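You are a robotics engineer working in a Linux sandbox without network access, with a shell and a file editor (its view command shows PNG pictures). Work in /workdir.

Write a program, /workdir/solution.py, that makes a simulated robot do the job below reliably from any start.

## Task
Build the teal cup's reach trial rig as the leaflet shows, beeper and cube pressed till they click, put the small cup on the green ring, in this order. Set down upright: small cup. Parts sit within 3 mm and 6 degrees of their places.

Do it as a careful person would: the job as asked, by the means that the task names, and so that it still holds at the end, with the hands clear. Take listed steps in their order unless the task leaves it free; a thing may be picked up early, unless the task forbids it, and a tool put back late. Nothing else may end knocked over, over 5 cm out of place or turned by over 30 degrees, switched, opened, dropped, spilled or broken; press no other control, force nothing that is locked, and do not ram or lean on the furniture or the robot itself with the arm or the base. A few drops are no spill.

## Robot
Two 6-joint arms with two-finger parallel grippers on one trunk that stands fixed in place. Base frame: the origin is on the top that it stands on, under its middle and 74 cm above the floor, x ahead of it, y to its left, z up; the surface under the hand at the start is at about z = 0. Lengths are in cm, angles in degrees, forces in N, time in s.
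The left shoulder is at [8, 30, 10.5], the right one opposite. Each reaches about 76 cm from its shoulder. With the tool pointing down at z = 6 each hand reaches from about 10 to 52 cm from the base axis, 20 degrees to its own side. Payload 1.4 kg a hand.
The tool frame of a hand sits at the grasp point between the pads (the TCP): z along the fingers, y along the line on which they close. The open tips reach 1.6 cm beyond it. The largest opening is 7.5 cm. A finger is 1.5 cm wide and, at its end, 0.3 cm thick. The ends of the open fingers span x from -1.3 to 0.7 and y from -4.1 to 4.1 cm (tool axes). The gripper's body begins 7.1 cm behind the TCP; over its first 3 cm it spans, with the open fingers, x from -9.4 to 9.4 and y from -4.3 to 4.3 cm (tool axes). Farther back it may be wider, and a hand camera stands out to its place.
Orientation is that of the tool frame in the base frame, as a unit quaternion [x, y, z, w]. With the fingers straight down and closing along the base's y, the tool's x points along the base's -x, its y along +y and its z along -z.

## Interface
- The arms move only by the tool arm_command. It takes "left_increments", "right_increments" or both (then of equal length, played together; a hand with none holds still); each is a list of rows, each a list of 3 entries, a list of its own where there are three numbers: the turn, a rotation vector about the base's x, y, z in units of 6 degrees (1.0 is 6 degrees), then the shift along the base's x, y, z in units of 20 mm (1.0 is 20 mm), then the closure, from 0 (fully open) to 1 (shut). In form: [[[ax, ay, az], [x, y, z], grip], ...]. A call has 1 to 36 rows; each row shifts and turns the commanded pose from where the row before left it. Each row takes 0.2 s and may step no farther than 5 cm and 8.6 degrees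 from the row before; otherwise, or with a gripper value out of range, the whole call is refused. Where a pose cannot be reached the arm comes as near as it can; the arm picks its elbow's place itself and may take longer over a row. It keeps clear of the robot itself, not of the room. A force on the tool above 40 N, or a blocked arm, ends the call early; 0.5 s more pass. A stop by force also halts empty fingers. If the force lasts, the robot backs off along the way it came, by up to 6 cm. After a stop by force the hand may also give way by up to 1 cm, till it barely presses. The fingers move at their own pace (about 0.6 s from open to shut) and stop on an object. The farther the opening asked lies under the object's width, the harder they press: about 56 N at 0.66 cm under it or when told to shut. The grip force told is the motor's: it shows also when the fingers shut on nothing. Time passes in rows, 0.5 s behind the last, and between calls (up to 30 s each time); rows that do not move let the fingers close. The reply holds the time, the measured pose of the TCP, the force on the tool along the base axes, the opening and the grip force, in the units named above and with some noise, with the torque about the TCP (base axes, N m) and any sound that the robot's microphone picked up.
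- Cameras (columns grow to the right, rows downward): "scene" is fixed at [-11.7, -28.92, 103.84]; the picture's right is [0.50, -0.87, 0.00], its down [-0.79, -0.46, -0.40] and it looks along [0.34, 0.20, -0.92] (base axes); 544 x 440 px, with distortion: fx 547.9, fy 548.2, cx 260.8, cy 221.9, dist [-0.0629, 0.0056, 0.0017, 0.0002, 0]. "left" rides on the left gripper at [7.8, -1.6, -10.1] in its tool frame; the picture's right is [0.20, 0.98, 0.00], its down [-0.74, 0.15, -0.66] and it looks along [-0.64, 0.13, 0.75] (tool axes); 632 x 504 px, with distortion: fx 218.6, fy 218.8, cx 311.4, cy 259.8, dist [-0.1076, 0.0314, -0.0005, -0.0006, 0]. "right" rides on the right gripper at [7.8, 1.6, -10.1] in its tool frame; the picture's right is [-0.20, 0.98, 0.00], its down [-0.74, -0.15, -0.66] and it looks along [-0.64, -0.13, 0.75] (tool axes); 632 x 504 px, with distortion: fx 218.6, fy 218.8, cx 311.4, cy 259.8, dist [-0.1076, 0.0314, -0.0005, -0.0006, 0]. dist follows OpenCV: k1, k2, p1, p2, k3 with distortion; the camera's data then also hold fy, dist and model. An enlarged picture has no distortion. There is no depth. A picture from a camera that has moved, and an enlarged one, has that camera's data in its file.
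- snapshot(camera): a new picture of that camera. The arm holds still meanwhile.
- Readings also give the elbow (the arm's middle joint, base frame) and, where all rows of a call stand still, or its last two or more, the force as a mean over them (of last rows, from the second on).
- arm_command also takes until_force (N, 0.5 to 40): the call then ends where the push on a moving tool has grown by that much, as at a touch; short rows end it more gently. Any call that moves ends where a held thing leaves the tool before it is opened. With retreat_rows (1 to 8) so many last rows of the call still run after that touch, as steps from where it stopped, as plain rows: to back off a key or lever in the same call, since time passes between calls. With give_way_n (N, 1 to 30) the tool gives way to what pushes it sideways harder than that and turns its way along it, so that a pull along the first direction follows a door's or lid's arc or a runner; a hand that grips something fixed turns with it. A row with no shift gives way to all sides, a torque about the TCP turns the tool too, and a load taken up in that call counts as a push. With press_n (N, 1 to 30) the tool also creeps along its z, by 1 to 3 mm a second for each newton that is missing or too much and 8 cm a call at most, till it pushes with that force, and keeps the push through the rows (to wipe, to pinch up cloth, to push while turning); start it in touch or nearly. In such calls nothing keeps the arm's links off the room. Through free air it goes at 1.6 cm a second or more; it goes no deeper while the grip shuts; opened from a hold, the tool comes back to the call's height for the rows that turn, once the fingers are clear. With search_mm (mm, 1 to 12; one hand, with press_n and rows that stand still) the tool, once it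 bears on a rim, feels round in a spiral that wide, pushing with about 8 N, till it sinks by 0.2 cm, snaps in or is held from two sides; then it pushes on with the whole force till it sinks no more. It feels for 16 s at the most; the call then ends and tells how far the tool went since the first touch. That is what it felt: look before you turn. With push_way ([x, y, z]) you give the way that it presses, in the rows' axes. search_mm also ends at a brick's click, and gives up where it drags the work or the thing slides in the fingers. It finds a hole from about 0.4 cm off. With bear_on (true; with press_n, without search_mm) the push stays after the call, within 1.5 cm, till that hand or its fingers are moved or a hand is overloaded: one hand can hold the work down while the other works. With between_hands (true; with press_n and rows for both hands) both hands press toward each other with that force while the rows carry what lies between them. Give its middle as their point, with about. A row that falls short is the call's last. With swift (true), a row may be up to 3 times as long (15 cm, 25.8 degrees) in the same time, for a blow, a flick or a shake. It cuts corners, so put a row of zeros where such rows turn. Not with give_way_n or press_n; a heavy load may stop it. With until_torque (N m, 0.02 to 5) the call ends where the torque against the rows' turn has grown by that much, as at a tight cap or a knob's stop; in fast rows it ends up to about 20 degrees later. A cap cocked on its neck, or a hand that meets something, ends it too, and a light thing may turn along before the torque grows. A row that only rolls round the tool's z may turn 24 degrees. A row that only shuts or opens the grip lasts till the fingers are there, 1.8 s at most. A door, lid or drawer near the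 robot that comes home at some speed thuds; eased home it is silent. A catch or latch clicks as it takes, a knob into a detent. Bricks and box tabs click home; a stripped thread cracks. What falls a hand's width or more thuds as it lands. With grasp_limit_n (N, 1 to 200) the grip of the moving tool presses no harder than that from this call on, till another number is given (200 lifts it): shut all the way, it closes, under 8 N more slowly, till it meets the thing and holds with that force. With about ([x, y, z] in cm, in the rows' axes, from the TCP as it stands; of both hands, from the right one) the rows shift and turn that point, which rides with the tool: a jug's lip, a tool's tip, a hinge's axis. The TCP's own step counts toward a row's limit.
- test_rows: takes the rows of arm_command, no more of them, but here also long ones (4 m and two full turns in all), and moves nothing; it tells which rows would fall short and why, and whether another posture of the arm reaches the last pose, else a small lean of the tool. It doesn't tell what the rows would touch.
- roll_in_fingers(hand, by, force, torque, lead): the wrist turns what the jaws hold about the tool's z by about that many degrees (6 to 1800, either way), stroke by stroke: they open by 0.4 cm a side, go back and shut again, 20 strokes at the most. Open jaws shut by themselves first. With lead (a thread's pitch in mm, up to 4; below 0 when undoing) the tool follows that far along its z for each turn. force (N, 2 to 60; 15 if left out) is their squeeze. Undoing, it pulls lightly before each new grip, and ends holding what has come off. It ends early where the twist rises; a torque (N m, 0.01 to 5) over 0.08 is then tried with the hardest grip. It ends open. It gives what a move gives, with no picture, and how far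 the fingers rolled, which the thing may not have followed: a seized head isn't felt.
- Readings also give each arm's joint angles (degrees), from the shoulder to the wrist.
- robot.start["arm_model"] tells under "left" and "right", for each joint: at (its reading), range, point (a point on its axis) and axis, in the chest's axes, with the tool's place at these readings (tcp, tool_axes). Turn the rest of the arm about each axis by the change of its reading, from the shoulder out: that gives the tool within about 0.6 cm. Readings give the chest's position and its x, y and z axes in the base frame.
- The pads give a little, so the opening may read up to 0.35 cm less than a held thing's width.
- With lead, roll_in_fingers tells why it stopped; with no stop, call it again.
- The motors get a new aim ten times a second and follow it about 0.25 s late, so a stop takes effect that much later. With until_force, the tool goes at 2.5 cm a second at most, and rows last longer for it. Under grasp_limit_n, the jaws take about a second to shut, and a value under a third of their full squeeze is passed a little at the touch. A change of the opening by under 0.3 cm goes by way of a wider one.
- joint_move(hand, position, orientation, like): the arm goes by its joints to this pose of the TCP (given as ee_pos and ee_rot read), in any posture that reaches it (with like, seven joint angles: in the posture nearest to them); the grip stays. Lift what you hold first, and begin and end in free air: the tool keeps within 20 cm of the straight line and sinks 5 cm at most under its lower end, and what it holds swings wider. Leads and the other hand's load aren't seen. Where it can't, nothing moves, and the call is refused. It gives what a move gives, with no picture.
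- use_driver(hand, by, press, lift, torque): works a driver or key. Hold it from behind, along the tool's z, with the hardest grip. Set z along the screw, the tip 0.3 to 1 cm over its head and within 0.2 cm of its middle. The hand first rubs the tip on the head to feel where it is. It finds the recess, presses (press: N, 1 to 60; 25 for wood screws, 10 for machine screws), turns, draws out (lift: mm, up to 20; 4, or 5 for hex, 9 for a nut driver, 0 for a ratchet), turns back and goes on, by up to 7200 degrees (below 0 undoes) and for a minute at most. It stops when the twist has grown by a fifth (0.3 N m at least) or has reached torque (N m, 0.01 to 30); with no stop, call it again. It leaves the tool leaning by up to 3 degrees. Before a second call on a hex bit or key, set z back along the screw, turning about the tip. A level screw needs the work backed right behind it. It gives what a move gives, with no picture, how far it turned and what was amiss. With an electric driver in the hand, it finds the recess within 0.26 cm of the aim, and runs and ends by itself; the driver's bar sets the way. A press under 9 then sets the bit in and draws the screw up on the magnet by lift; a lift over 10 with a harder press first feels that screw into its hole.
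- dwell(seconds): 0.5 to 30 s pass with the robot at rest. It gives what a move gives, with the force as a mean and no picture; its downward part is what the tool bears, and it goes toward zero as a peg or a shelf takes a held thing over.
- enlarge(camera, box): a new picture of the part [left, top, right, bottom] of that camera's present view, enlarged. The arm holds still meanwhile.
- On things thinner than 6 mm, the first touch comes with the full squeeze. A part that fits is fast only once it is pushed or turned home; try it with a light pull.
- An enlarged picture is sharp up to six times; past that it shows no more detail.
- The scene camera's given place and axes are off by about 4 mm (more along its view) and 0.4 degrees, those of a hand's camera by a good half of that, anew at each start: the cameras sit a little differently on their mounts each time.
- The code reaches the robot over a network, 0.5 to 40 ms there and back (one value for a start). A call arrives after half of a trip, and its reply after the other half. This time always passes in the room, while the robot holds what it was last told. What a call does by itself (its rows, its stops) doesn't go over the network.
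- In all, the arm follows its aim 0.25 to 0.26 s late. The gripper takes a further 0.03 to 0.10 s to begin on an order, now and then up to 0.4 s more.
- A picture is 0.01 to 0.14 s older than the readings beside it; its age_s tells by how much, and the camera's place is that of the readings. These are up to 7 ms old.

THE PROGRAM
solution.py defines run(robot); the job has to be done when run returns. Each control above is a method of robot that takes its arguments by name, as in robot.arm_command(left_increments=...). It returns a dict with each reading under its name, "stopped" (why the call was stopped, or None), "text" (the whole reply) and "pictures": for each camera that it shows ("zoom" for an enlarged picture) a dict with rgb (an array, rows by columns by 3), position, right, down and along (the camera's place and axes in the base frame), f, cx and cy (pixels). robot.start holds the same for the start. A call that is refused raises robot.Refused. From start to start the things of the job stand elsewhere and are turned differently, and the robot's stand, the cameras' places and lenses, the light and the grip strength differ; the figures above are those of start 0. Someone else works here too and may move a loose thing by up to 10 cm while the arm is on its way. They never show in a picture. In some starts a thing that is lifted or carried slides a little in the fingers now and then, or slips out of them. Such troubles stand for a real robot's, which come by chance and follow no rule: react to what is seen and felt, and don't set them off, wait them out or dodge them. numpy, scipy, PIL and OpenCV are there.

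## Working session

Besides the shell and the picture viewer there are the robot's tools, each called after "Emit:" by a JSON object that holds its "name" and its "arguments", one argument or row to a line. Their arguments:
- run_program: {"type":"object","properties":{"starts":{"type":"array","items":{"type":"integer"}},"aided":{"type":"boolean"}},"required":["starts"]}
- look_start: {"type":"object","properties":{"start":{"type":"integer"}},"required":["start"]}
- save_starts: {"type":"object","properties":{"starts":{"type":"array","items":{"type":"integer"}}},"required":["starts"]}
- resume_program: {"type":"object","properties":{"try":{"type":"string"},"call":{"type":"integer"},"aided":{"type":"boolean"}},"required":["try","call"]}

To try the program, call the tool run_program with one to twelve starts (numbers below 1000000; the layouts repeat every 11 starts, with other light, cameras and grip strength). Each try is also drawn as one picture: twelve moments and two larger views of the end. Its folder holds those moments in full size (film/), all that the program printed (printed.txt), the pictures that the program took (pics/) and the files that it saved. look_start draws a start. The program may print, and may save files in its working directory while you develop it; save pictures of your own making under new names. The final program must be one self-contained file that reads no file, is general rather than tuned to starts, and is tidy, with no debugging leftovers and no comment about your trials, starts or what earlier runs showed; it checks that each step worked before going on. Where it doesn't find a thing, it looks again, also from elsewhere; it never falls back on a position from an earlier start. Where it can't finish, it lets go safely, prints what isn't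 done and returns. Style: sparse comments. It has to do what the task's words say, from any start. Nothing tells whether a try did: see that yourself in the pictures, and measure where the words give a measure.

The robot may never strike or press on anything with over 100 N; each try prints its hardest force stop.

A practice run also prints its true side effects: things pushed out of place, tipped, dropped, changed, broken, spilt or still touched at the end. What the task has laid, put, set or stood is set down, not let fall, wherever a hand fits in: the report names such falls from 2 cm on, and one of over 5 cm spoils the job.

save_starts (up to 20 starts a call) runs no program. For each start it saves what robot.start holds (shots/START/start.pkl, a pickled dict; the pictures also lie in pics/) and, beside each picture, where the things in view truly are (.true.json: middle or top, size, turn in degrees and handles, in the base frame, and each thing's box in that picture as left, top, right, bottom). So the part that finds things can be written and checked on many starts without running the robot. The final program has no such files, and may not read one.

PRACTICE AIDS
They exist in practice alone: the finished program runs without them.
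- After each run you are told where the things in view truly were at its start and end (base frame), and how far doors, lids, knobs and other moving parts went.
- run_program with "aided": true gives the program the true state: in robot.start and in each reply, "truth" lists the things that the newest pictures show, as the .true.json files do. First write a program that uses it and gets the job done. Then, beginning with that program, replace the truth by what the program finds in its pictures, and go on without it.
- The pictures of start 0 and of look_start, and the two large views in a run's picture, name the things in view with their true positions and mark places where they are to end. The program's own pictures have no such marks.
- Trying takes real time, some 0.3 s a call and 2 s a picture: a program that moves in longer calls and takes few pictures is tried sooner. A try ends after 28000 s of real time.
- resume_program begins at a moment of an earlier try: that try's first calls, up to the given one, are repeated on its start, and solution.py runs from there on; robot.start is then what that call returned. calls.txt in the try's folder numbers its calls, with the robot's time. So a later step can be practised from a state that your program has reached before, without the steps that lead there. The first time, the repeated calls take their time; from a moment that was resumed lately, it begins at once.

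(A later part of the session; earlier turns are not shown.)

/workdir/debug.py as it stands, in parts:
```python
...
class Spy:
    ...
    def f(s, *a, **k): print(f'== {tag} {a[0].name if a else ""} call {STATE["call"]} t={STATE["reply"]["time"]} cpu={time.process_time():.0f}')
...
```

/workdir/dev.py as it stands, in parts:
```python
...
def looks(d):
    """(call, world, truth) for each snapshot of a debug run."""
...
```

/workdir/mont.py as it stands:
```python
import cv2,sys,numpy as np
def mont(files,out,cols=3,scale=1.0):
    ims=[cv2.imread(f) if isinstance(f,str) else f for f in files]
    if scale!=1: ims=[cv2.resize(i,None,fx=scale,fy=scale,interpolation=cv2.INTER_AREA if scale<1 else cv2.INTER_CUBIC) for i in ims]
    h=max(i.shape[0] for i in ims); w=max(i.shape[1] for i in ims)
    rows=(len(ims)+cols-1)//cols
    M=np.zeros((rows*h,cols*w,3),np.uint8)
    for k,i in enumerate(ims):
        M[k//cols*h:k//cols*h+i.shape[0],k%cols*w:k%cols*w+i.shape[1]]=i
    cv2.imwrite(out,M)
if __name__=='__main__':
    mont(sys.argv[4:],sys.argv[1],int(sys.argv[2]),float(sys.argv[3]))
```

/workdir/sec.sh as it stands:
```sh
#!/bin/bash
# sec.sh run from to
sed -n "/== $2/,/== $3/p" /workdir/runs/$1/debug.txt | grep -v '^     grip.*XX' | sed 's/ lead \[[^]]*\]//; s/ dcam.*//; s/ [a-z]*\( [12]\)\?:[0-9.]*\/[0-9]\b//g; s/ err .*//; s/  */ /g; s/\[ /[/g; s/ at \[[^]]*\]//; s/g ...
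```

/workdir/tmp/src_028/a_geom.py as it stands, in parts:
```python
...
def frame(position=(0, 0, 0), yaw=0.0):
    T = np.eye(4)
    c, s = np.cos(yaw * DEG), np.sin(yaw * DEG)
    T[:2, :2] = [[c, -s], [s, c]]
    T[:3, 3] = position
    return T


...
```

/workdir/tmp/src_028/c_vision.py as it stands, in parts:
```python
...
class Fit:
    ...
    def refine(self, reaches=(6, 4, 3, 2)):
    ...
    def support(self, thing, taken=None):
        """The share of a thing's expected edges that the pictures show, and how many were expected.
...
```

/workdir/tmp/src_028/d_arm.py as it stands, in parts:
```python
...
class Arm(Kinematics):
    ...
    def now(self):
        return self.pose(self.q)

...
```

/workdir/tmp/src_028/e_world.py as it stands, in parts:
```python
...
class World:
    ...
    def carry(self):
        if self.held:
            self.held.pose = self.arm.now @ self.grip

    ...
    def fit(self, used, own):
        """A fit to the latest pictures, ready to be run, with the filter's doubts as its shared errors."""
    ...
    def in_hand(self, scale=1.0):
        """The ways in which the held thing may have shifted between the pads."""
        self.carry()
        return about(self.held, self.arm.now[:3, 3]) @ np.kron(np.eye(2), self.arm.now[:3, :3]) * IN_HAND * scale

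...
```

Emit:
{"name": "run_program", "arguments": {
  "starts": [123,124,125,126,127,128,129,130,131,132,133,134],
  "aided": true
}}

```text
start 123: the program ran to its end; ended at 422 s after 234 calls; force stops 0; side effects: none; picture: runs/028_start123/film.png
truly, at the start (base frame, cm): trial base middle [23.6, -18.4, 1.8], turned -75.0 degrees; slotted post middle [29.6, 17.6, 6.3], turned -95.0 degrees; slotted post middle [29.0, 11.2, 6.3], turned -95.0 degrees; orange screen middle [35.3, 8.6, 4.6], turned -95.0 degrees; top rail middle [22.0, 10.7, 2.3], turned -95.0 degrees; marker cube middle [28.6, 5.7, 2.6], turned -95.0 degrees; blue beeper middle [28.0, -0.8, 2.0], turned -95.0 degrees; small cup middle [27.7, -41.5, 4.1], turned -96.0 degrees; green ring top [22.2, -22.9, 1.4], turned -75.0 degrees; yellow wooden block middle [33.0, 29.0, 2.0], turned -76.0 degrees; blue wooden block middle [28.0, 40.0, 2.0], turned -93.0 degrees; trial rig leaflet middle [53.0, 16.5, 13.3], turned -90.0 degrees; microphone mute button middle [50.6, -16.0, 4.3], slid to -0.0 (shut 0.0, open 0.2); red wooden block middle [23.0, 32.0, 2.0], turned -110.0 degrees; microphone middle [47.5, -14.4, 2.8], turned -26.0 degrees; foam windscreen middle [42.0, -11.7, 3.7], turned -26.0 degrees
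truly, at the end (base frame, cm): trial base middle [23.6, -18.4, 1.8], turned -75.0 degrees; slotted post middle [26.8, -9.2, 6.9], turned -165.0 degrees; slotted post middle [30.9, -24.7, 6.9], turned -75.0 degrees; orange screen middle [28.9, -17.0, 7.4], turned -75.0 degrees; top rail middle [28.8, -17.0, 12.9], turned -75.0 degrees; marker cube middle [28.8, -17.0, 15.0], turned -75.0 degrees; blue beeper middle [20.1, -13.1, 2.6], turned -88.0 degrees; small cup middle [22.2, -22.9, 5.5], turned -33.0 degrees; green ring top [22.2, -22.9, 1.4], turned -75.0 degrees; blue wooden block middle [28.0, 40.0, 2.0], turned -93.0 degrees; green wooden block middle [22.0, 50.0, 2.0], turned -59.0 degrees; yellow corn tub middle [23.0, 62.0, 2.8], turned -60.0 degrees; cereal bowl middle [52.0, 47.0, 3.4], turned -90.0 degrees; yellow wooden block middle [33.0, 29.0, 2.0], turned -76.0 degrees; red wooden block middle [23.0, 32.0, 2.0], turned -110.0 degrees; foam windscreen middle [42.0, -11.7, 3.7], turned -26.0 degrees
truly, parts that move: microphone mute button slides from 0 (shut) to 2 (open) mm: -0 at the start, -0 to -0 on the way, -0 at the end
OK

start 124: the program ran to its end; ended at 420 s after 223 calls; force stops 0; side effects: none; picture: runs/028_start124/film.png
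truly, at the start (base frame, cm): trial base middle [22.6, -44.6, 1.8], turned -107.0 degrees; slotted post middle [21.5, -2.6, 6.3], turned -90.0 degrees; slotted post middle [21.5, -9.1, 6.3], turned -90.0 degrees; orange screen middle [27.9, -11.1, 4.6], turned -90.0 degrees; top rail middle [14.4, -10.1, 2.3], turned -90.0 degrees; blue beeper middle [21.4, -21.1, 2.0], turned -90.0 degrees; small cup middle [25.6, -67.4, 4.1], turned -95.0 degrees; green ring top [19.0, -47.7, 1.4], turned -107.0 degrees; foam windscreen middle [42.0, -31.7, 3.7], turned -26.0 degrees; microphone middle [47.5, -34.4, 2.8], turned -26.0 degrees; microphone mute button middle [50.6, -36.0, 4.3], slid to -0.0 (shut 0.0, open 0.2); cereal bowl middle [52.0, 27.0, 3.4], turned -90.0 degrees; blue wooden block middle [28.0, 20.0, 2.0], turned -93.0 degrees; green wooden block middle [22.0, 30.0, 2.0], turned -59.0 degrees; yellow corn tub middle [23.0, 42.0, 2.8], turned -60.0 degrees; yellow wooden block middle [33.0, 9.0, 2.0], turned -76.0 degrees
truly, at the end (base frame, cm): trial base middle [22.6, -44.6, 1.8], turned -107.0 degrees; slotted post middle [30.2, -38.6, 6.9], turned -107.0 degrees; slotted post middle [25.4, -53.9, 6.9], turned -107.0 degrees; orange screen middle [27.8, -46.2, 7.4], turned 72.0 degrees; top rail middle [27.8, -46.3, 12.9], turned -107.0 degrees; marker cube middle [27.8, -46.3, 15.0], turned 73.0 degrees; blue beeper middle [22.5, -38.3, 2.6], turned -152.0 degrees; small cup middle [19.1, -47.7, 5.5], turned -62.0 degrees; green ring top [19.0, -47.7, 1.4], turned -107.0 degrees; yellow corn tub middle [23.0, 42.0, 2.8], turned -60.0 degrees; grey tray middle [47.0, 53.0, 1.8], turned 0.0 degrees; green wooden block middle [22.0, 30.0, 2.0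], turned -59.0 degrees; cereal bowl middle [52.0, 27.0, 3.4], turned -90.0 degrees; foam windscreen middle [42.0, -31.7, 3.7], turned -26.0 degrees; blue wooden block middle [28.0, 20.0, 2.0], turned -93.0 degrees; red tomato tub middle [41.3, -59.5, 4.1], turned 25.0 degrees
truly, parts that move: microphone mute button slides from 0 (shut) to 2 (open) mm: -0 at the start, -0 to -0 on the way, -0 at the end
OK    !! SLID cube [-0.21  0.01  0.09 -0.   -5.29  0.04]

start 125: the program ran to its end; ended at 440 s after 231 calls; force stops 0; side effects: none; picture: runs/028_start125/film.png
truly, at the start (base frame, cm): trial base middle [24.1, -19.8, 1.8], turned -93.0 degrees; slotted post middle [27.6, 19.6, 6.3], turned -97.0 degrees; slotted post middle [26.8, 13.2, 6.3], turned -97.0 degrees; orange screen middle [33.0, 10.4, 4.6], turned -97.0 degrees; top rail middle [19.7, 13.1, 2.3], turned -97.0 degrees; marker cube middle [26.1, 7.7, 2.6], turned -97.0 degrees; blue beeper middle [25.3, 1.3, 2.0], turned -97.0 degrees; small cup middle [28.2, -44.7, 4.1], turned -133.0 degrees; green ring top [21.4, -23.6, 1.4], turned -93.0 degrees; yellow wooden block middle [33.0, 29.0, 2.0], turned -76.0 degrees; blue wooden block middle [28.0, 40.0, 2.0], turned -93.0 degrees; trial rig leaflet middle [53.0, 16.5, 13.3], turned -90.0 degrees; red tomato tub middle [45.2, -44.9, 4.1], turned -36.0 degrees; microphone mute button middle [50.6, -16.0, 4.3], slid to -0.0 (shut 0.0, open 0.2); red wooden block middle [23.0, 32.0, 2.0], turned -110.0 degrees; microphone middle [47.5, -14.4, 2.8], turned -26.0 degrees
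truly, at the end (base frame, cm): trial base middle [24.1, -19.7, 1.8], turned -93.0 degrees; slotted post middle [30.1, -12.1, 6.9], turned 177.0 degrees; slotted post middle [29.1, -28.1, 6.9], turned -93.0 degrees; orange screen middle [29.6, -20.1, 7.4], turned -94.0 degrees; top rail middle [29.6, -20.1, 12.9], turned -93.0 degrees; marker cube middle [29.6, -20.1, 15.0], turned -94.0 degrees; blue beeper middle [22.5, -13.6, 2.6], turned -109.0 degrees; small cup middle [21.4, -23.5, 5.5], turned -103.0 degrees; green ring top [21.4, -23.6, 1.4], turned -93.0 degrees; blue wooden block middle [28.0, 40.0, 2.0], turned -93.0 degrees; green wooden block middle [22.0, 50.0, 2.0], turned -59.0 degrees; cereal bowl middle [52.0, 47.0, 3.4], turned -90.0 degrees; yellow wooden block middle [33.0, 29.0, 2.0], turned -76.0 degrees; red wooden block middle [23.0, 32.0, 2.0], turned -110.0 degrees; foam windscreen middle [42.0, -11.7, 3.7], turned -26.0 degrees; grey tray middle [47.0, 73.0, 1.8], turned 0.0 degrees
truly, parts that move: microphone mute button slides from 0 (shut) to 2 (open) mm: -0 at the start, -0 to -0 on the way, -0 at the end
OK

start 126: the program ran to its end; ended at 806 s after 471 calls; force stops 0; side effects: none; picture: runs/028_start126/film.png
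truly, at the start (base frame, cm): trial base middle [21.8, -34.9, 1.8], turned -94.0 degrees; slotted post middle [20.3, 7.8, 6.3], turned -98.0 degrees; slotted post middle [19.4, 1.4, 6.3], turned -98.0 degrees; orange screen middle [25.5, -1.6, 4.6], turned -98.0 degrees; top rail middle [12.3, 1.4, 2.3], turned -98.0 degrees; marker cube middle [18.6, -4.1, 2.6], turned -98.0 degrees; blue beeper middle [17.6, -10.5, 2.0], turned -98.0 degrees; small cup middle [25.4, -57.1, 4.1], turned -130.0 degrees; green ring top [19.0, -38.7, 1.4], turned -94.0 degrees; foam windscreen middle [42.0, -21.7, 3.7], turned -26.0 degrees; microphone middle [47.5, -24.4, 2.8], turned -26.0 degrees; microphone mute button middle [50.6, -26.0, 4.3], slid to -0.0 (shut 0.0, open 0.2); blue wooden block middle [28.0, 30.0, 2.0], turned -93.0 degrees; yellow wooden block middle [33.0, 19.0, 2.0], turned -76.0 degrees; cereal bowl middle [52.0, 37.0, 3.4], turned -90.0 degrees; red wooden block middle [23.0, 22.0, 2.0], turned -110.0 degrees
truly, at the end (base frame, cm): trial base middle [21.8, -34.9, 1.8], turned -94.0 degrees; slotted post middle [27.9, -27.3, 6.9], turned 176.0 degrees; slotted post middle [26.6, -43.3, 6.9], turned 176.0 degrees; orange screen middle [27.2, -35.3, 7.4], turned 85.0 degrees; top rail middle [27.3, -35.4, 12.9], turned -94.0 degrees; marker cube middle [27.3, -35.4, 15.0], turned 86.0 degrees; blue beeper middle [20.3, -28.7, 2.6], turned -120.0 degrees; small cup middle [19.1, -38.8, 5.5], turned -96.0 degrees; green ring top [19.0, -38.7, 1.4], turned -94.0 degrees; yellow corn tub middle [23.0, 52.0, 2.8], turned -60.0 degrees; green wooden block middle [22.0, 40.0, 2.0], turned -59.0 degrees; blue wooden block middle [28.0, 30.0, 2.0], turned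 -93.0 degrees; cereal bowl middle [52.0, 37.0, 3.4], turned -90.0 degrees; grey tray middle [47.0, 63.0, 1.8], turned 0.0 degrees; red wooden block middle [23.0, 22.0, 2.0], turned -110.0 degrees; yellow wooden block middle [33.0, 19.0, 2.0], turned -76.0 degrees
truly, parts that move: microphone mute button slides from 0 (shut) to 2 (open) mm: -0 at the start, -0 to -0 on the way, -0 at the end
OK    !! SLID post 1 [-1.09 -0.07 -0.08  0.41 -5.9  -0.15]
   !! SLID post 1 [-1.13 -0.09 -0.02  0.45 -6.09 -0.06]
   !! SLID post 1 [-0.88 -0.08 -0.1   0.36 -4.41  0.04]
   !! SLID post 1 [ 0.47  0.04 -0.08 -0.12  2.08  0.06]
Setback: the post 1 did not go into its place.
   !! SLID post 1 [-0.96 -0.08 -0.18  0.36 -4.48  0.02]

start 127: the program ran to its end; ended at 447 s after 236 calls; force stops 0; side effects: none; picture: runs/028_start127/film.png
truly, at the start (base frame, cm): trial base middle [22.9, -18.2, 1.8], turned -93.0 degrees; slotted post middle [21.9, 17.0, 6.3], turned -88.0 degrees; slotted post middle [22.1, 10.5, 6.3], turned -88.0 degrees; orange screen middle [28.7, 8.7, 4.6], turned -88.0 degrees; top rail middle [15.2, 9.2, 2.3], turned -88.0 degrees; marker cube middle [22.3, 5.0, 2.6], turned -88.0 degrees; blue beeper middle [22.5, -1.5, 2.0], turned -88.0 degrees; small cup middle [25.3, -45.2, 4.1], turned -128.0 degrees; green ring top [20.2, -22.1, 1.4], turned -93.0 degrees; yellow wooden block middle [33.0, 29.0, 2.0], turned -76.0 degrees; blue wooden block middle [28.0, 40.0, 2.0], turned -93.0 degrees; trial rig leaflet middle [53.0, 16.5, 13.3], turned -90.0 degrees; microphone mute button middle [50.6, -16.0, 4.3], slid to -0.0 (shut 0.0, open 0.2); red wooden block middle [23.0, 32.0, 2.0], turned -110.0 degrees; microphone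 middle [47.5, -14.4, 2.8], turned -26.0 degrees; foam windscreen middle [42.0, -11.7, 3.7], turned -26.0 degrees
truly, at the end (base frame, cm): trial base middle [22.9, -18.2, 1.8], turned -93.0 degrees; slotted post middle [28.8, -10.5, 6.9], turned -93.0 degrees; slotted post middle [28.0, -26.5, 6.9], turned -93.0 degrees; orange screen middle [28.4, -18.4, 7.4], turned -93.0 degrees; top rail middle [28.3, -18.5, 12.9], turned -93.0 degrees; marker cube middle [28.3, -18.5, 15.0], turned -93.0 degrees; blue beeper middle [21.2, -12.1, 2.6], turned -92.0 degrees; small cup middle [20.3, -22.1, 5.5], turned -87.0 degrees; green ring top [20.2, -22.1, 1.4], turned -93.0 degrees; blue wooden block middle [28.0, 40.0, 2.0], turned -93.0 degrees; green wooden block middle [22.0, 50.0, 2.0], turned -59.0 degrees; yellow corn tub middle [23.0, 62.0, 2.8], turned -60.0 degrees; cereal bowl middle [52.0, 47.0, 3.4], turned -90.0 degrees; red wooden block middle [23.0, 32.0, 2.0], turned -110.0 degrees; yellow wooden block middle [33.0, 29.0, 2.0], turned -76.0 degrees; foam windscreen middle [42.0, -11.7, 3.7], turned -26.0 degrees
truly, parts that move: microphone mute button slides from 0 (shut) to 2 (open) mm: -0 at the start, -0 to -0 on the way, -0 at the end
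OK    !! MOVED 8 blue beeper [22.5 -1.5  2. ] -> [24.8  0.5  2. ] -85.0 0
   !! find beeper

start 128: the program ran to its end; ended at 436 s after 223 calls; force stops 0; side effects: none; picture: runs/028_start128/film.png
truly, at the start (base frame, cm): trial base middle [23.2, -41.6, 1.8], turned -90.0 degrees; slotted post middle [30.4, -0.7, 6.3], turned -99.0 degrees; slotted post middle [29.4, -7.1, 6.3], turned -99.0 degrees; orange screen middle [35.5, -10.0, 4.6], turned -99.0 degrees; top rail middle [22.3, -7.0, 2.3], turned -99.0 degrees; marker cube middle [28.6, -12.5, 2.6], turned -99.0 degrees; blue beeper middle [27.6, -19.0, 2.0], turned -99.0 degrees; small cup middle [26.7, -63.5, 4.1], turned -97.0 degrees; green ring top [20.7, -45.6, 1.4], turned -90.0 degrees; foam windscreen middle [42.0, -31.7, 3.7], turned -26.0 degrees; microphone middle [47.5, -34.4, 2.8], turned -26.0 degrees; microphone mute button middle [50.6, -36.0, 4.3], slid to -0.0 (shut 0.0, open 0.2); cereal bowl middle [52.0, 27.0, 3.4], turned -90.0 degrees; blue wooden block middle [28.0, 20.0, 2.0], turned -93.0 degrees; green wooden block middle [22.0, 30.0, 2.0], turned -59.0 degrees; yellow corn tub middle [23.0, 42.0, 2.8], turned -60.0 degrees
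truly, at the end (base frame, cm): trial base middle [23.2, -41.6, 1.8], turned -90.0 degrees; slotted post middle [28.8, -33.7, 6.9], turned -90.0 degrees; slotted post middle [28.7, -49.7, 6.9], turned -90.0 degrees; orange screen middle [28.7, -41.7, 7.4], turned 89.0 degrees; top rail middle [28.7, -41.7, 12.9], turned -90.0 degrees; marker cube middle [28.7, -41.7, 15.0], turned 90.0 degrees; blue beeper middle [21.3, -35.6, 2.6], turned -134.0 degrees; small cup middle [20.9, -45.6, 5.5], turned -89.0 degrees; green ring top [20.7, -45.6, 1.4], turned -90.0 degrees; yellow corn tub middle [23.0, 42.0, 2.8], turned -60.0 degrees; grey tray middle [47.0, 53.0, 1.8], turned 0.0 degrees; green wooden block middle [22.0, 30.0, 2.0], turned -59.0 degrees; cereal bowl middle [52.0, 27.0, 3.4], turned -90.0 degrees; foam windscreen middle [42.0, -31.7, 3.7], turned -26.0 degrees; blue wooden block middle [28.0, 20.0, 2.0], turned -93.0 degrees; microphone middle [47.5, -34.4, 2.8], turned -26.0 degrees
truly, parts that move: microphone mute button slides from 0 (shut) to 2 (open) mm: -0 at the start, -0 to -0 on the way, -0 at the end
OK    !! MOVED 165 marker cube [ 28.6 -12.5   2.6] -> [35.1 -9.9  2.6] -98.0 0
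   !! find cube

start 129: the program ran to its end; ended at 416 s after 221 calls; force stops 0; side effects: none; picture: runs/028_start129/film.png
truly, at the start (base frame, cm): trial base middle [23.4, -36.0, 1.8], turned -92.0 degrees; slotted post middle [22.3, 5.3, 6.3], turned -102.0 degrees; slotted post middle [21.0, -1.1, 6.3], turned -102.0 degrees; orange screen middle [27.0, -4.4, 4.6], turned -102.0 degrees; top rail middle [14.0, -0.7, 2.3], turned -102.0 degrees; marker cube middle [19.9, -6.5, 2.6], turned -102.0 degrees; blue beeper middle [18.6, -12.8, 2.0], turned -102.0 degrees; small cup middle [23.9, -56.7, 4.1], turned -82.0 degrees; green ring top [20.8, -39.9, 1.4], turned -92.0 degrees; foam windscreen middle [42.0, -21.7, 3.7], turned -26.0 degrees; microphone middle [47.5, -24.4, 2.8], turned -26.0 degrees; microphone mute button middle [50.6, -26.0, 4.3], slid to -0.0 (shut 0.0, open 0.2); blue wooden block middle [28.0, 30.0, 2.0], turned -93.0 degrees; yellow wooden block middle [33.0, 19.0, 2.0], turned -76.0 degrees; cereal bowl middle [52.0, 37.0, 3.4], turned -90.0 degrees; red wooden block middle [23.0, 22.0, 2.0], turned -110.0 degrees
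truly, at the end (base frame, cm): trial base middle [23.4, -35.9, 1.8], turned -92.0 degrees; slotted post middle [29.2, -28.1, 6.9], turned -91.0 degrees; slotted post middle [28.7, -44.1, 6.9], turned -92.0 degrees; orange screen middle [28.9, -36.2, 7.4], turned 88.0 degrees; top rail middle [28.9, -36.2, 12.9], turned -91.0 degrees; marker cube middle [28.9, -36.2, 15.0], turned 89.0 degrees; blue beeper middle [21.6, -29.9, 2.6], turned -138.0 degrees; small cup middle [20.8, -39.9, 5.5], turned -24.0 degrees; green ring top [20.8, -39.9, 1.4], turned -92.0 degrees; yellow corn tub middle [23.0, 52.0, 2.8], turned -60.0 degrees; green wooden block middle [22.0, 40.0, 2.0], turned -59.0 degrees; blue wooden block middle [28.0, 30.0, 2.0], turned -93.0 degrees; grey tray middle [47.0, 63.0, 1.8], turned 0.0 degrees; cereal bowl middle [52.0, 37.0, 3.4], turned -90.0 degrees; red wooden block middle [23.0, 22.0, 2.0], turned -110.0 degrees; yellow wooden block middle [33.0, 19.0, 2.0], turned -76.0 degrees
truly, parts that move: microphone mute button slides from 0 (shut) to 2 (open) mm: -0 at the start, -0 to -0 on the way, -0 at the end
OK

start 130: the program ran to its end; ended at 394 s after 205 calls; force stops 0; side effects: none; picture: runs/028_start130/film.png
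truly, at the start (base frame, cm): trial base middle [24.5, -39.9, 1.8], turned -84.0 degrees; slotted post middle [17.6, -1.1, 6.3], turned -91.0 degrees; slotted post middle [17.6, -7.6, 6.3], turned -91.0 degrees; orange screen middle [24.0, -9.6, 4.6], turned -91.0 degrees; top rail middle [10.6, -8.5, 2.3], turned -91.0 degrees; marker cube middle [17.5, -13.1, 2.6], turned -91.0 degrees; blue beeper middle [17.4, -19.6, 2.0], turned -91.0 degrees; small cup middle [26.8, -61.4, 4.1], turned -115.0 degrees; green ring top [22.4, -44.1, 1.4], turned -84.0 degrees; foam windscreen middle [42.0, -31.7, 3.7], turned -26.0 degrees; microphone middle [47.5, -34.4, 2.8], turned -26.0 degrees; microphone mute button middle [50.6, -36.0, 4.3], slid to -0.0 (shut 0.0, open 0.2); cereal bowl middle [52.0, 27.0, 3.4], turned -90.0 degrees; blue wooden block middle [28.0, 20.0, 2.0], turned -93.0 degrees; green wooden block middle [22.0, 30.0, 2.0], turned -59.0 degrees; yellow corn tub middle [23.0, 42.0, 2.8], turned -60.0 degrees
truly, at the end (base frame, cm): trial base middle [24.5, -39.9, 1.8], turned -84.0 degrees; slotted post middle [29.1, -31.4, 6.9], turned -84.0 degrees; slotted post middle [30.8, -47.3, 6.9], turned -84.0 degrees; orange screen middle [29.9, -39.2, 7.4], turned 96.0 degrees; top rail middle [30.0, -39.4, 12.9], turned -84.0 degrees; marker cube middle [30.0, -39.4, 15.0], turned 96.0 degrees; blue beeper middle [21.9, -34.1, 2.6], turned -145.0 degrees; small cup middle [22.5, -44.2, 5.5], turned -70.0 degrees; green ring top [22.4, -44.1, 1.4], turned -84.0 degrees; cereal bowl middle [52.0, 27.0, 3.4], turned -90.0 degrees; blue wooden block middle [28.0, 20.0, 2.0], turned -93.0 degrees; green wooden block middle [22.0, 30.0, 2.0], turned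 -59.0 degrees; yellow corn tub middle [23.0, 42.0, 2.8], turned -60.0 degrees; yellow wooden block middle [33.0, 9.0, 2.0], turned -76.0 degrees; red wooden block middle [23.0, 12.0, 2.0], turned -110.0 degrees; grey tray middle [47.0, 53.0, 1.8], turned 0.0 degrees
truly, parts that move: microphone mute button slides from 0 (shut) to 2 (open) mm: -0 at the start, -0 to -0 on the way, -0 at the end
OK

start 131: the program ran to its end; ended at 400 s after 210 calls; force stops 0; side effects: none; picture: runs/028_start131/film.png
truly, at the start (base frame, cm): trial base middle [23.5, -16.5, 1.8], turned -90.0 degrees; slotted post middle [26.5, 19.6, 6.3], turned -86.0 degrees; slotted post middle [27.1, 13.1, 6.3], turned -86.0 degrees; orange screen middle [33.7, 11.6, 4.6], turned -86.0 degrees; top rail middle [20.2, 11.6, 2.3], turned -86.0 degrees; marker cube middle [27.5, 7.6, 2.6], turned -86.0 degrees; blue beeper middle [28.0, 1.2, 2.0], turned -86.0 degrees; small cup middle [20.2, -44.0, 4.1], turned -144.0 degrees; green ring top [21.0, -20.5, 1.4], turned -90.0 degrees; yellow wooden block middle [33.0, 29.0, 2.0], turned -76.0 degrees; red tomato tub middle [38.0, -38.6, 4.1], turned -19.0 degrees; trial rig leaflet middle [53.4, 16.8, 13.3], turned -90.0 degrees; blue wooden block middle [28.0, 40.0, 2.0], turned -93.0 degrees; microphone mute button middle [50.6, -16.0, 4.3], slid to -0.0 (shut 0.0, open 0.2); microphone middle [47.5, -14.4, 2.8], turned -26.0 degrees; red wooden block middle [23.0, 32.0, 2.0], turned -110.0 degrees
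truly, at the end (base frame, cm): trial base middle [23.5, -16.5, 1.8], turned -90.0 degrees; slotted post middle [29.0, -8.5, 6.9], turned 180.0 degrees; slotted post middle [29.0, -24.6, 6.9], turned -90.0 degrees; orange screen middle [28.9, -16.7, 7.4], turned -90.0 degrees; top rail middle [28.9, -16.5, 12.9], turned -90.0 degrees; marker cube middle [28.9, -16.5, 15.0], turned -90.0 degrees; blue beeper middle [21.5, -10.5, 2.6], turned -88.0 degrees; small cup middle [21.0, -20.5, 5.5], turned -22.0 degrees; blue wooden block middle [28.0, 40.0, 2.0], turned -93.0 degrees; green wooden block middle [22.0, 50.0, 2.0], turned -59.0 degrees; yellow corn tub middle [23.0, 62.0, 2.8], turned -60.0 degrees; cereal bowl middle [52.0, 47.0, 3.4], turned -90.0 degrees; yellow wooden block middle [33.0, 29.0, 2.0], turned -76.0 degrees; red wooden block middle [23.0, 32.0, 2.0], turned -110.0 degrees; foam windscreen middle [42.0, -11.7, 3.7], turned -26.0 degrees; grey tray middle [47.0, 73.0, 1.8], turned 0.0 degrees
truly, parts that move: microphone mute button slides from 0 (shut) to 2 (open) mm: -0 at the start, -0 to -0 on the way, -0 at the end
OK

start 132: the program ran to its end; ended at 437 s after 232 calls; force stops 0; side effects: none; picture: runs/028_start132/film.png
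truly, at the start (base frame, cm): trial base middle [25.5, -19.3, 1.8], turned -93.0 degrees; slotted post middle [24.1, 17.8, 6.3], turned -102.0 degrees; slotted post middle [22.8, 11.4, 6.3], turned -102.0 degrees; orange screen middle [28.8, 8.1, 4.6], turned -102.0 degrees; top rail middle [15.8, 11.8, 2.3], turned -102.0 degrees; marker cube middle [21.7, 6.0, 2.6], turned -102.0 degrees; blue beeper middle [20.4, -0.3, 2.0], turned -102.0 degrees; small cup middle [27.1, -42.5, 4.1], turned -129.0 degrees; green ring top [22.8, -23.1, 1.4], turned -93.0 degrees; yellow wooden block middle [33.0, 29.0, 2.0], turned -76.0 degrees; red tomato tub middle [45.9, -42.2, 4.1], turned -41.0 degrees; blue wooden block middle [28.0, 40.0, 2.0], turned -93.0 degrees; trial rig leaflet middle [53.0, 16.5, 13.3], turned -90.0 degrees; microphone mute button middle [50.6, -16.0, 4.3], slid to -0.0 (shut 0.0, open 0.2); microphone middle [47.5, -14.4, 2.8], turned -26.0 degrees; red wooden block middle [23.0, 32.0, 2.0], turned -110.0 degrees
truly, at the end (base frame, cm): trial base middle [25.5, -19.3, 1.8], turned -93.0 degrees; slotted post middle [31.4, -11.6, 6.9], turned -93.0 degrees; slotted post middle [30.6, -27.6, 6.9], turned -93.0 degrees; orange screen middle [31.0, -19.6, 7.4], turned -93.0 degrees; top rail middle [31.0, -19.6, 12.9], turned -93.0 degrees; marker cube middle [31.0, -19.6, 15.0], turned -93.0 degrees; blue beeper middle [23.8, -13.2, 2.6], turned -124.0 degrees; small cup middle [22.9, -23.2, 5.5], turned -80.0 degrees; green ring top [22.8, -23.1, 1.4], turned -93.0 degrees; blue wooden block middle [28.0, 40.0, 2.0], turned -93.0 degrees; green wooden block middle [22.0, 50.0, 2.0], turned -59.0 degrees; yellow corn tub middle [23.0, 62.0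, 2.8], turned -60.0 degrees; cereal bowl middle [52.0, 47.0, 3.4], turned -90.0 degrees; yellow wooden block middle [33.0, 29.0, 2.0], turned -76.0 degrees; red wooden block middle [23.0, 32.0, 2.0], turned -110.0 degrees; foam windscreen middle [42.0, -11.7, 3.7], turned -26.0 degrees
truly, parts that move: microphone mute button slides from 0 (shut) to 2 (open) mm: -0 at the start, -0 to -0 on the way, -0 at the end
OK

start 133: the program ran to its end; ended at 400 s after 216 calls; force stops 0; side effects: none; picture: runs/028_start133/film.png
truly, at the start (base frame, cm): trial base middle [23.2, -21.1, 1.8], turned -74.0 degrees; slotted post middle [29.8, 17.3, 6.3], turned -86.0 degrees; slotted post middle [30.2, 10.8, 6.3], turned -86.0 degrees; orange screen middle [36.9, 9.3, 4.6], turned -86.0 degrees; top rail middle [23.3, 9.3, 2.3], turned -86.0 degrees; marker cube middle [30.6, 5.3, 2.6], turned -86.0 degrees; blue beeper middle [31.1, -1.2, 2.0], turned -86.0 degrees; small cup middle [20.4, -47.5, 4.1], turned -128.0 degrees; green ring top [21.9, -25.7, 1.4], turned -74.0 degrees; yellow wooden block middle [33.0, 29.0, 2.0], turned -76.0 degrees; red tomato tub middle [43.0, -43.1, 4.1], turned -16.0 degrees; blue wooden block middle [28.0, 40.0, 2.0], turned -93.0 degrees; trial rig leaflet middle [53.0, 16.5, 13.3], turned -90.0 degrees; microphone mute button middle [50.6, -16.0, 4.3], slid to -0.0 (shut 0.0, open 0.2); microphone middle [47.5, -14.4, 2.8], turned -26.0 degrees; red wooden block middle [23.0, 32.0, 2.0], turned -110.0 degrees
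truly, at the end (base frame, cm): trial base middle [23.2, -21.1, 1.8], turned -74.0 degrees; slotted post middle [26.3, -11.9, 6.9], turned -164.0 degrees; slotted post middle [30.7, -27.4, 6.9], turned -74.0 degrees; orange screen middle [28.5, -19.8, 7.4], turned -74.0 degrees; top rail middle [28.5, -19.6, 12.9], turned -74.0 degrees; marker cube middle [28.5, -19.6, 15.0], turned -74.0 degrees; blue beeper middle [19.7, -15.9, 2.6], turned -88.0 degrees; small cup middle [21.9, -25.6, 5.5], turned 0.0 degrees; green ring top [21.9, -25.7, 1.4], turned -74.0 degrees; blue wooden block middle [28.0, 40.0, 2.0], turned -93.0 degrees; green wooden block middle [22.0, 50.0, 2.0], turned -59.0 degrees; yellow corn tub middle [23.0, 62.0, 2.8], turned -60.0 degrees; cereal bowl middle [52.0, 47.0, 3.4], turned -90.0 degrees; red wooden block middle [23.0, 32.0, 2.0], turned -110.0 degrees; yellow wooden block middle [33.0, 29.0, 2.0], turned -76.0 degrees; foam windscreen middle [42.0, -11.7, 3.7], turned -26.0 degrees
truly, parts that move: microphone mute button slides from 0 (shut) to 2 (open) mm: -0 at the start, -0 to -0 on the way, -0 at the end
OK

start 134: the program ran to its end; ended at 411 s after 224 calls; force stops 0; side effects: none; picture: runs/028_start134/film.png
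truly, at the start (base frame, cm): trial base middle [23.6, -18.4, 1.8], turned -75.0 degrees; slotted post middle [29.6, 17.6, 6.3], turned -95.0 degrees; slotted post middle [29.0, 11.2, 6.3], turned -95.0 degrees; orange screen middle [35.3, 8.6, 4.6], turned -95.0 degrees; top rail middle [22.0, 10.7, 2.3], turned -95.0 degrees; marker cube middle [28.6, 5.7, 2.6], turned -95.0 degrees; blue beeper middle [28.0, -0.8, 2.0], turned -95.0 degrees; small cup middle [27.7, -41.5, 4.1], turned -96.0 degrees; green ring top [22.2, -22.9, 1.4], turned -75.0 degrees; yellow wooden block middle [33.0, 29.0, 2.0], turned -76.0 degrees; blue wooden block middle [28.0, 40.0, 2.0], turned -93.0 degrees; trial rig leaflet middle [53.0, 16.5, 13.3], turned -90.0 degrees; microphone mute button middle [50.6, -16.0, 4.3], slid to -0.0 (shut 0.0, open 0.2); red wooden block middle [23.0, 32.0, 2.0], turned -110.0 degrees; microphone middle [47.5, -14.4, 2.8], turned -26.0 degrees; foam windscreen middle [42.0, -11.7, 3.7], turned -26.0 degrees
truly, at the end (base frame, cm): trial base middle [23.6, -18.4, 1.8], turned -75.0 degrees; slotted post middle [26.8, -9.2, 6.9], turned -165.0 degrees; slotted post middle [31.0, -24.7, 6.9], turned -75.0 degrees; orange screen middle [28.9, -17.0, 7.4], turned -75.0 degrees; top rail middle [28.8, -16.9, 12.9], turned -75.0 degrees; marker cube middle [28.8, -16.9, 15.0], turned -75.0 degrees; blue beeper middle [20.1, -13.1, 2.6], turned -120.0 degrees; small cup middle [22.2, -22.8, 5.5], turned -34.0 degrees; blue wooden block middle [28.0, 40.0, 2.0], turned -93.0 degrees; green wooden block middle [22.0, 50.0, 2.0], turned -59.0 degrees; yellow corn tub middle [23.0, 62.0, 2.8], turned -60.0 degrees; cereal bowl middle [52.0, 47.0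, 3.4], turned -90.0 degrees; yellow wooden block middle [33.0, 29.0, 2.0], turned -76.0 degrees; red wooden block middle [23.0, 32.0, 2.0], turned -110.0 degrees; foam windscreen middle [42.0, -11.7, 3.7], turned -26.0 degrees; grey tray middle [47.0, 73.0, 1.8], turned 0.0 degrees
truly, parts that move: microphone mute button slides from 0 (shut) to 2 (open) mm: -0 at the start, -0 to -0 on the way, -0 at the end
OK    !! 16 arm_command stopped in row 8 (right hand): the held thing left the tool; the commanded pose is now the measuredSetback: the arm was held up (stopped in row 8 (right hand): the held thing left the tool; the commanded pose is now theSetback: the beeper is not home.
```

```bash
cd /workdir; ./sec.sh 028_start126 'pick post 1' 'pick screen' | head -48; ./sec.sh 028_start134 'place beeper' 'pick post' | head -24
```

```text
== pick post 1 call 62 t=125.3 cpu=61
 grasp yaw 79 lean 25
 [63] travel F [-0.6 0.4 0.1] 
 fit31 [64] v1 board:0.61/38 post 1:0.70/91 screen:0.91/27 rail:0.75/24
 fit32 [65] v2 board:0.58/109 post 1:0.61/353 screen:0.93/64 rail:0.57/67
 [66] straight F [0.8 1.7 0.6] 
 [67] straight F [-0.2 0.6 1.8] 
 fit33 [68] v1 board:0.67/64 post 1:0.61/106
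 [69] nudge F [-0.6 -0.1 0.4] 
 [70] nudge F [0.2 1. 0.6] 
 [71] jaws F [0.6 1.2 0.4] 
 [72] straight F [0.3 0.5 -2.1] 
 !! SCAN 73 post 1 2.7
 fit34 [73] v1 post 1:0.59/93
  -> 
 [74] straight F [-0.3 -1.3 -2.4] 
 !! SCAN 75 post 1 2.1
 fit35 [75] v1 post 1:0.55/98
 fit36 [75] v1 post 1:0.51/116
  -> 
 [76] straight F [-1.4 -1.2 -1.8] 
 fit37 [77] v1 post 1:0.44/101
 fit38 [77] v1 post 1:0.41/111
  -> 
== place post 1 call 77 t=151.1 cpu=70
 [78] travel F [1.2 0.4 1.1] rel [-0.09 -0.09 4.38] tilt [-0.25 -0.18] yaw -0.0
 fit39 [79] v1 post 1:0.42/101
 fit40 [79] v1 post 1:0.46/118
  -> rel [-0.08 -0.12 4.39] tilt [-0.09 -0.17] yaw -0.0
 fit41 [79] v1 base:0.87/162 post 1:0.41/101 post 2:0.64/55 beeper:0.95/26
  -> rel [-0.13 -0.17 4.39] tilt [-0.11 -0.07] yaw 0.3
 fit42 [80] v2 base:0.86/416 post 1:0.26/253 post 2:0.64/55 beeper:0.97/25
 [81] straight F [0.5 0.2 0.7] rel [0.18 -0.01 2.59] tilt [-0.11 -0. ] yaw -0.2
 [82] nudge F [0.6 -0.7 0.1] rel [-0.04 -0.04 2.6 ] tilt [-0.07 -0.02] yaw 0.3
 fit43 [83] v1 post 1:0.45/101
 fit44 [83] v1 post 1:0.51/118
  -> rel [0.03 0.16 2.76] tilt [-1.55 0.64] yaw -0.1
 fit45 [83] v1 base:0.85/146 post 1:0.50/106 post 2:0.60/55 beeper:0.96/32
  -> rel [0.13 0.13 2.76] tilt [-1.48 0.72] yaw -0.3
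 fit46 [84] v2 base:0.85/331 post 1:0.32/274 post 2:0.59/55 beeper:0.96/32
 [85] nudge F [-1. 0.9 0.5] rel [0. 0.05 2.48] tilt [-0.71 0.02] yaw -0.2
 [86] nudge F [0.3 -0.2 -0.3] rel [-0.04 0.03 2.4 ] tilt [-0.51 0.1 ] yaw -0.0
 [87] nudge F [0.5 0. -0.2] rel [0.03 0.02 2.32] tilt [-0.3 0.2] yaw 0.1
 [88] nudge F [0.2 -0.4 -0.1] rel [-0.11 -0.02 2.32] tilt [-0.3 0.04] yaw -0.1
 [89] nudge F [-0.1 -0.5 0.1] rel [0.01 0.02 2.38] tilt [-0.47 0.27] yaw 0.5
 [90] nudge F [0.7 -0.1 1.3] rel [-0.01 -0.04 1.41] tilt [-0.09 0.29] yaw 0.5
 [91] straight F [0.4 0.1 0.5] rel [-0.08 0.02 -0.05] tilt [0.07 -0.05] yaw 0.2
 [92] push F [0.2 -0.2 0.4] rel [0.1 -1.04 -0.78] tilt [2.33 0.26] yaw 0.4
== place beeper call 15 t=41.7 cpu=27
 !! 16 arm_command stopped in row 8 (right hand): the held thing left the tool; the commanded pose is now the measured one ['stopp
 [16] travel F [0. -0.4 0.6] rel [0.07 -0.23 2.58] tilt [0.28 0.27] yaw 0.2
Setback: the arm was held up (stopped in row 8 (right hand): the held thing left the tool; the commanded pose is now the measured 
 !! recover 16
 [17] jaws F [0. -0.3 0.1] 
 [18] straight F [0.3 0.1 -1.1] 
 fit10 [19] v1 base:0.82/220 beeper:0.00/57
 fit11 [19] v1 base:0.87/222 beeper:0.78/62
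Setback: the beeper is not home.
 !! recover 19
 [20] straight F [0.1 0.2 -1.3] 
== pick beeper call 20 t=53.5 cpu=30
 !! look_at 20
 [21] travel F [-0.2 1.1 -0.9] 
 fit12 [22] v1 base:0.81/202 cube:0.57/105 beeper:0.94/57
 fit13 [23] v2 beeper:0.74/249
 fit14 [23] v2 beeper:0.43/239
 fit15 [23] v2 beeper:0.62/124
 fit16 [23] v2 beeper:0.34/118
 fit17 [23] v2 base:0.78/394 cube:0.57/105 beeper:0.74/249
 grasp yaw 26 lean 0
 [24] travel F [-0.4 -0.1 -0.2] 
 fit18 [25] v1 base:0.80/249 beeper:0.90/67
```

```bash
cd /workdir; python3 - <<'EOF'
from dev import *
d='runs/028_start126/'
mont([cv2.imread(d+f'fit{n:03d}.jpg')[0:400,130:530] for n in (33,34,35,37,43,45)],'tmp/m.png',3)
for c,s,make,truth in looks(d):
    if 66<c<84:
        w=make(); w.carry(); t=w.things['post 1']; print(c,t.centre,[u['centre'] for u in truth if u['name']=='slotted post'],w.arm.now[:3,3])
        if c in(73,75,77):
            first=w.grip; down=w.arm.now[2,:3]*[-1,0,-1]; r=[]
            for slide in 0.3*np.arange(-1,11):
                w.grip=frame(slide*down)@first; f=w.fit([t],{t:w.in_hand(.8)}).refine((4,2)); r.append(f.support(t))
            print(np.array(r).T)
EOF
```

```text
68 [22.4   7.46  6.3 ] [[20.3, 7.8, 6.3], [26.6, -43.3, 6.9]] [22.22  7.3   8.56]
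73 [22.39  7.26  8.86] [[20.1, 7.7, 8.8], [26.6, -43.3, 6.9]] [22.36  7.1  10.76]
[[  0.53   0.54   0.54   0.54   0.55   0.57   0.57   0.57   0.58   0.57   0.58   0.57]
 [106.61 108.91  94.96  96.61  97.91  99.56  93.37  93.67  93.07  96.07  92.53  89.33]]
75 [22.36  7.16  9.26] [[20.2, 7.6, 12.0], [26.6, -43.3, 6.9]] [22.36  6.98 13.87]
[[  0.5    0.5    0.49   0.49   0.5    0.51   0.5    0.53   0.54   0.53   0.53   0.53]
 [106.07 106.72 104.53 105.53 108.88 109.88 112.23  98.58  98.58  97.93 101.74 103.39]]
77 [22.37  7.16  9.35] [[20.2, 7.6, 14.2], [26.6, -43.3, 6.9]] [22.39  6.99 16.04]
[[  0.43   0.44   0.42   0.43   0.43   0.44   0.44   0.42   0.44   0.42   0.42   0.42]
 [ 98.58 100.58 102.93 103.58 105.58 106.58 101.04 101.04 100.18  99.18  95.88  95.34]]
79 [ 28.24 -27.84  11.28] [[27.7, -27.2, 16.1], [26.6, -43.3, 6.9]] [ 27.91 -27.84  17.94]
83 [ 28.34 -27.91   9.5 ] [[27.8, -27.4, 14.3], [26.6, -43.3, 6.9]] [ 28.02 -27.9   16.15]
```

View /workdir/tmp/m.png

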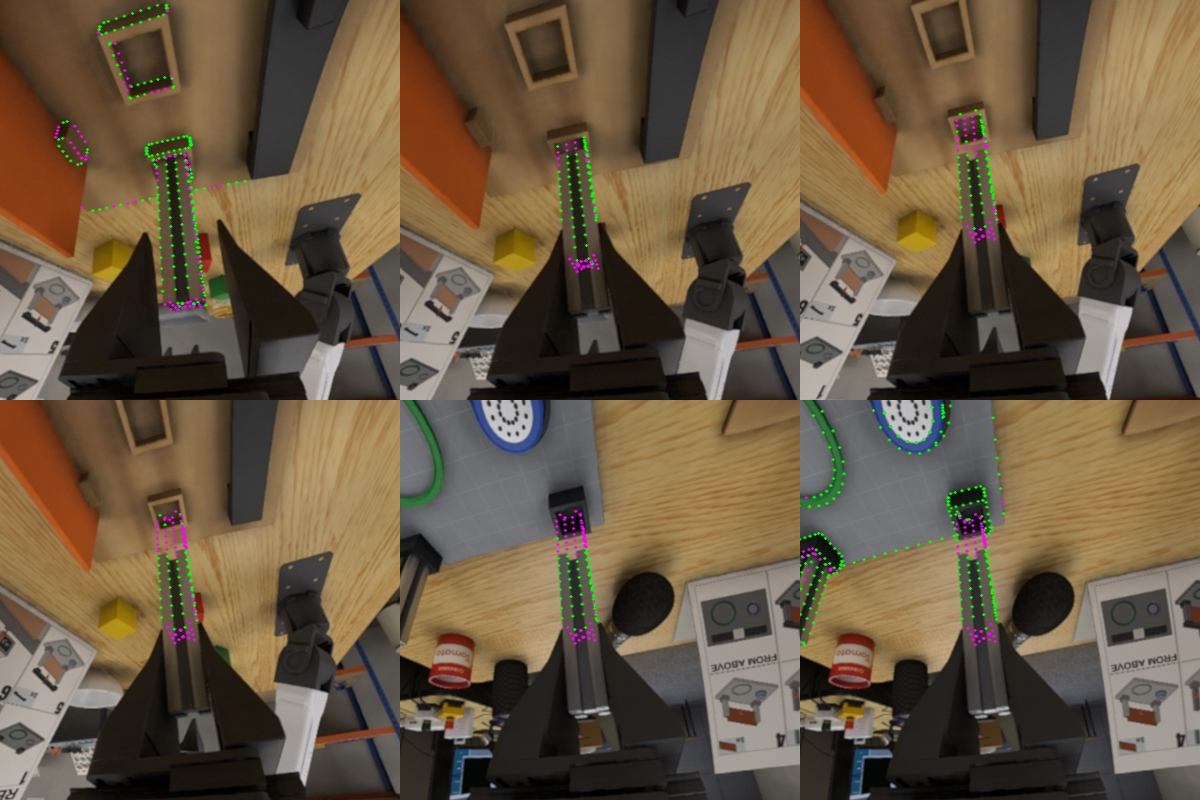

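```bash
cd /workdir && ls && ls src && wc -l src/*.py && cat build.sh
```

```text
__pycache__
build.sh
debug.py
dev.py
dims.json
dims.py
exp_head.py
fallen.py
inject.py
kin.py
mont.py
pics
rect.py
runs
sec.sh
shots
solution.py
src
start0
stat.py
sub.py
t1.py
t10.py
t11.py
t12.py
t13.py
t14.py
t15.py
t16.py
t17.py
t18.py
t19.py
t2.py
t20.py
t21.py
t22.py
t23.py
t24.py
t25.py
t26.py
t27.py
t28.py
t29.py
t3.py
t30.py
t31.py
t32.py
t33.py
t34.py
t35.py
t36.py
t37.py
t38.py
t39.py
t4.py
t40.py
t41.py
t42.py
t43.py
t44.py
t45.py
t46.py
t47.py
t5.py
t6.py
t7.py
t8.py
t9.py
tmp
a_geom.py
b_shapes.py
c_vision.py
d_arm.py
e_world.py
f_plan.py
g_job.py
   95 src/a_geom.py
  243 src/b_shapes.py
  347 src/c_vision.py
  201 src/d_arm.py
  234 src/e_world.py
  148 src/f_plan.py
  530 src/g_job.py
 1798 total
#!/bin/bash
# ./build.sh [debug [STOP_AFTER [DROPS-dict [TILTS-dict]]]]
cd /workdir; cat src/[a-z]_*.py > solution.py
if [ "$1" = debug ]; then printf '\nVERBOSE = True\nSTOP_AFTER = "%s"\n' "$2" >> solution.py; cat debug.py >> solution.py; fi
if [ -n "$3" ]; then printf '\nDROPS = dict(%s)\nTILTS = dict(%s)\n' "$3" "$4" >> solution.py; cat inject.py >> solution.py; fi
python3 -m py_compile solution.py && wc -l solution.py
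```

```bash
cd /workdir && cat src/0*.py src/1*.py 2>/dev/null | head -700
```

```text
(no output)
```

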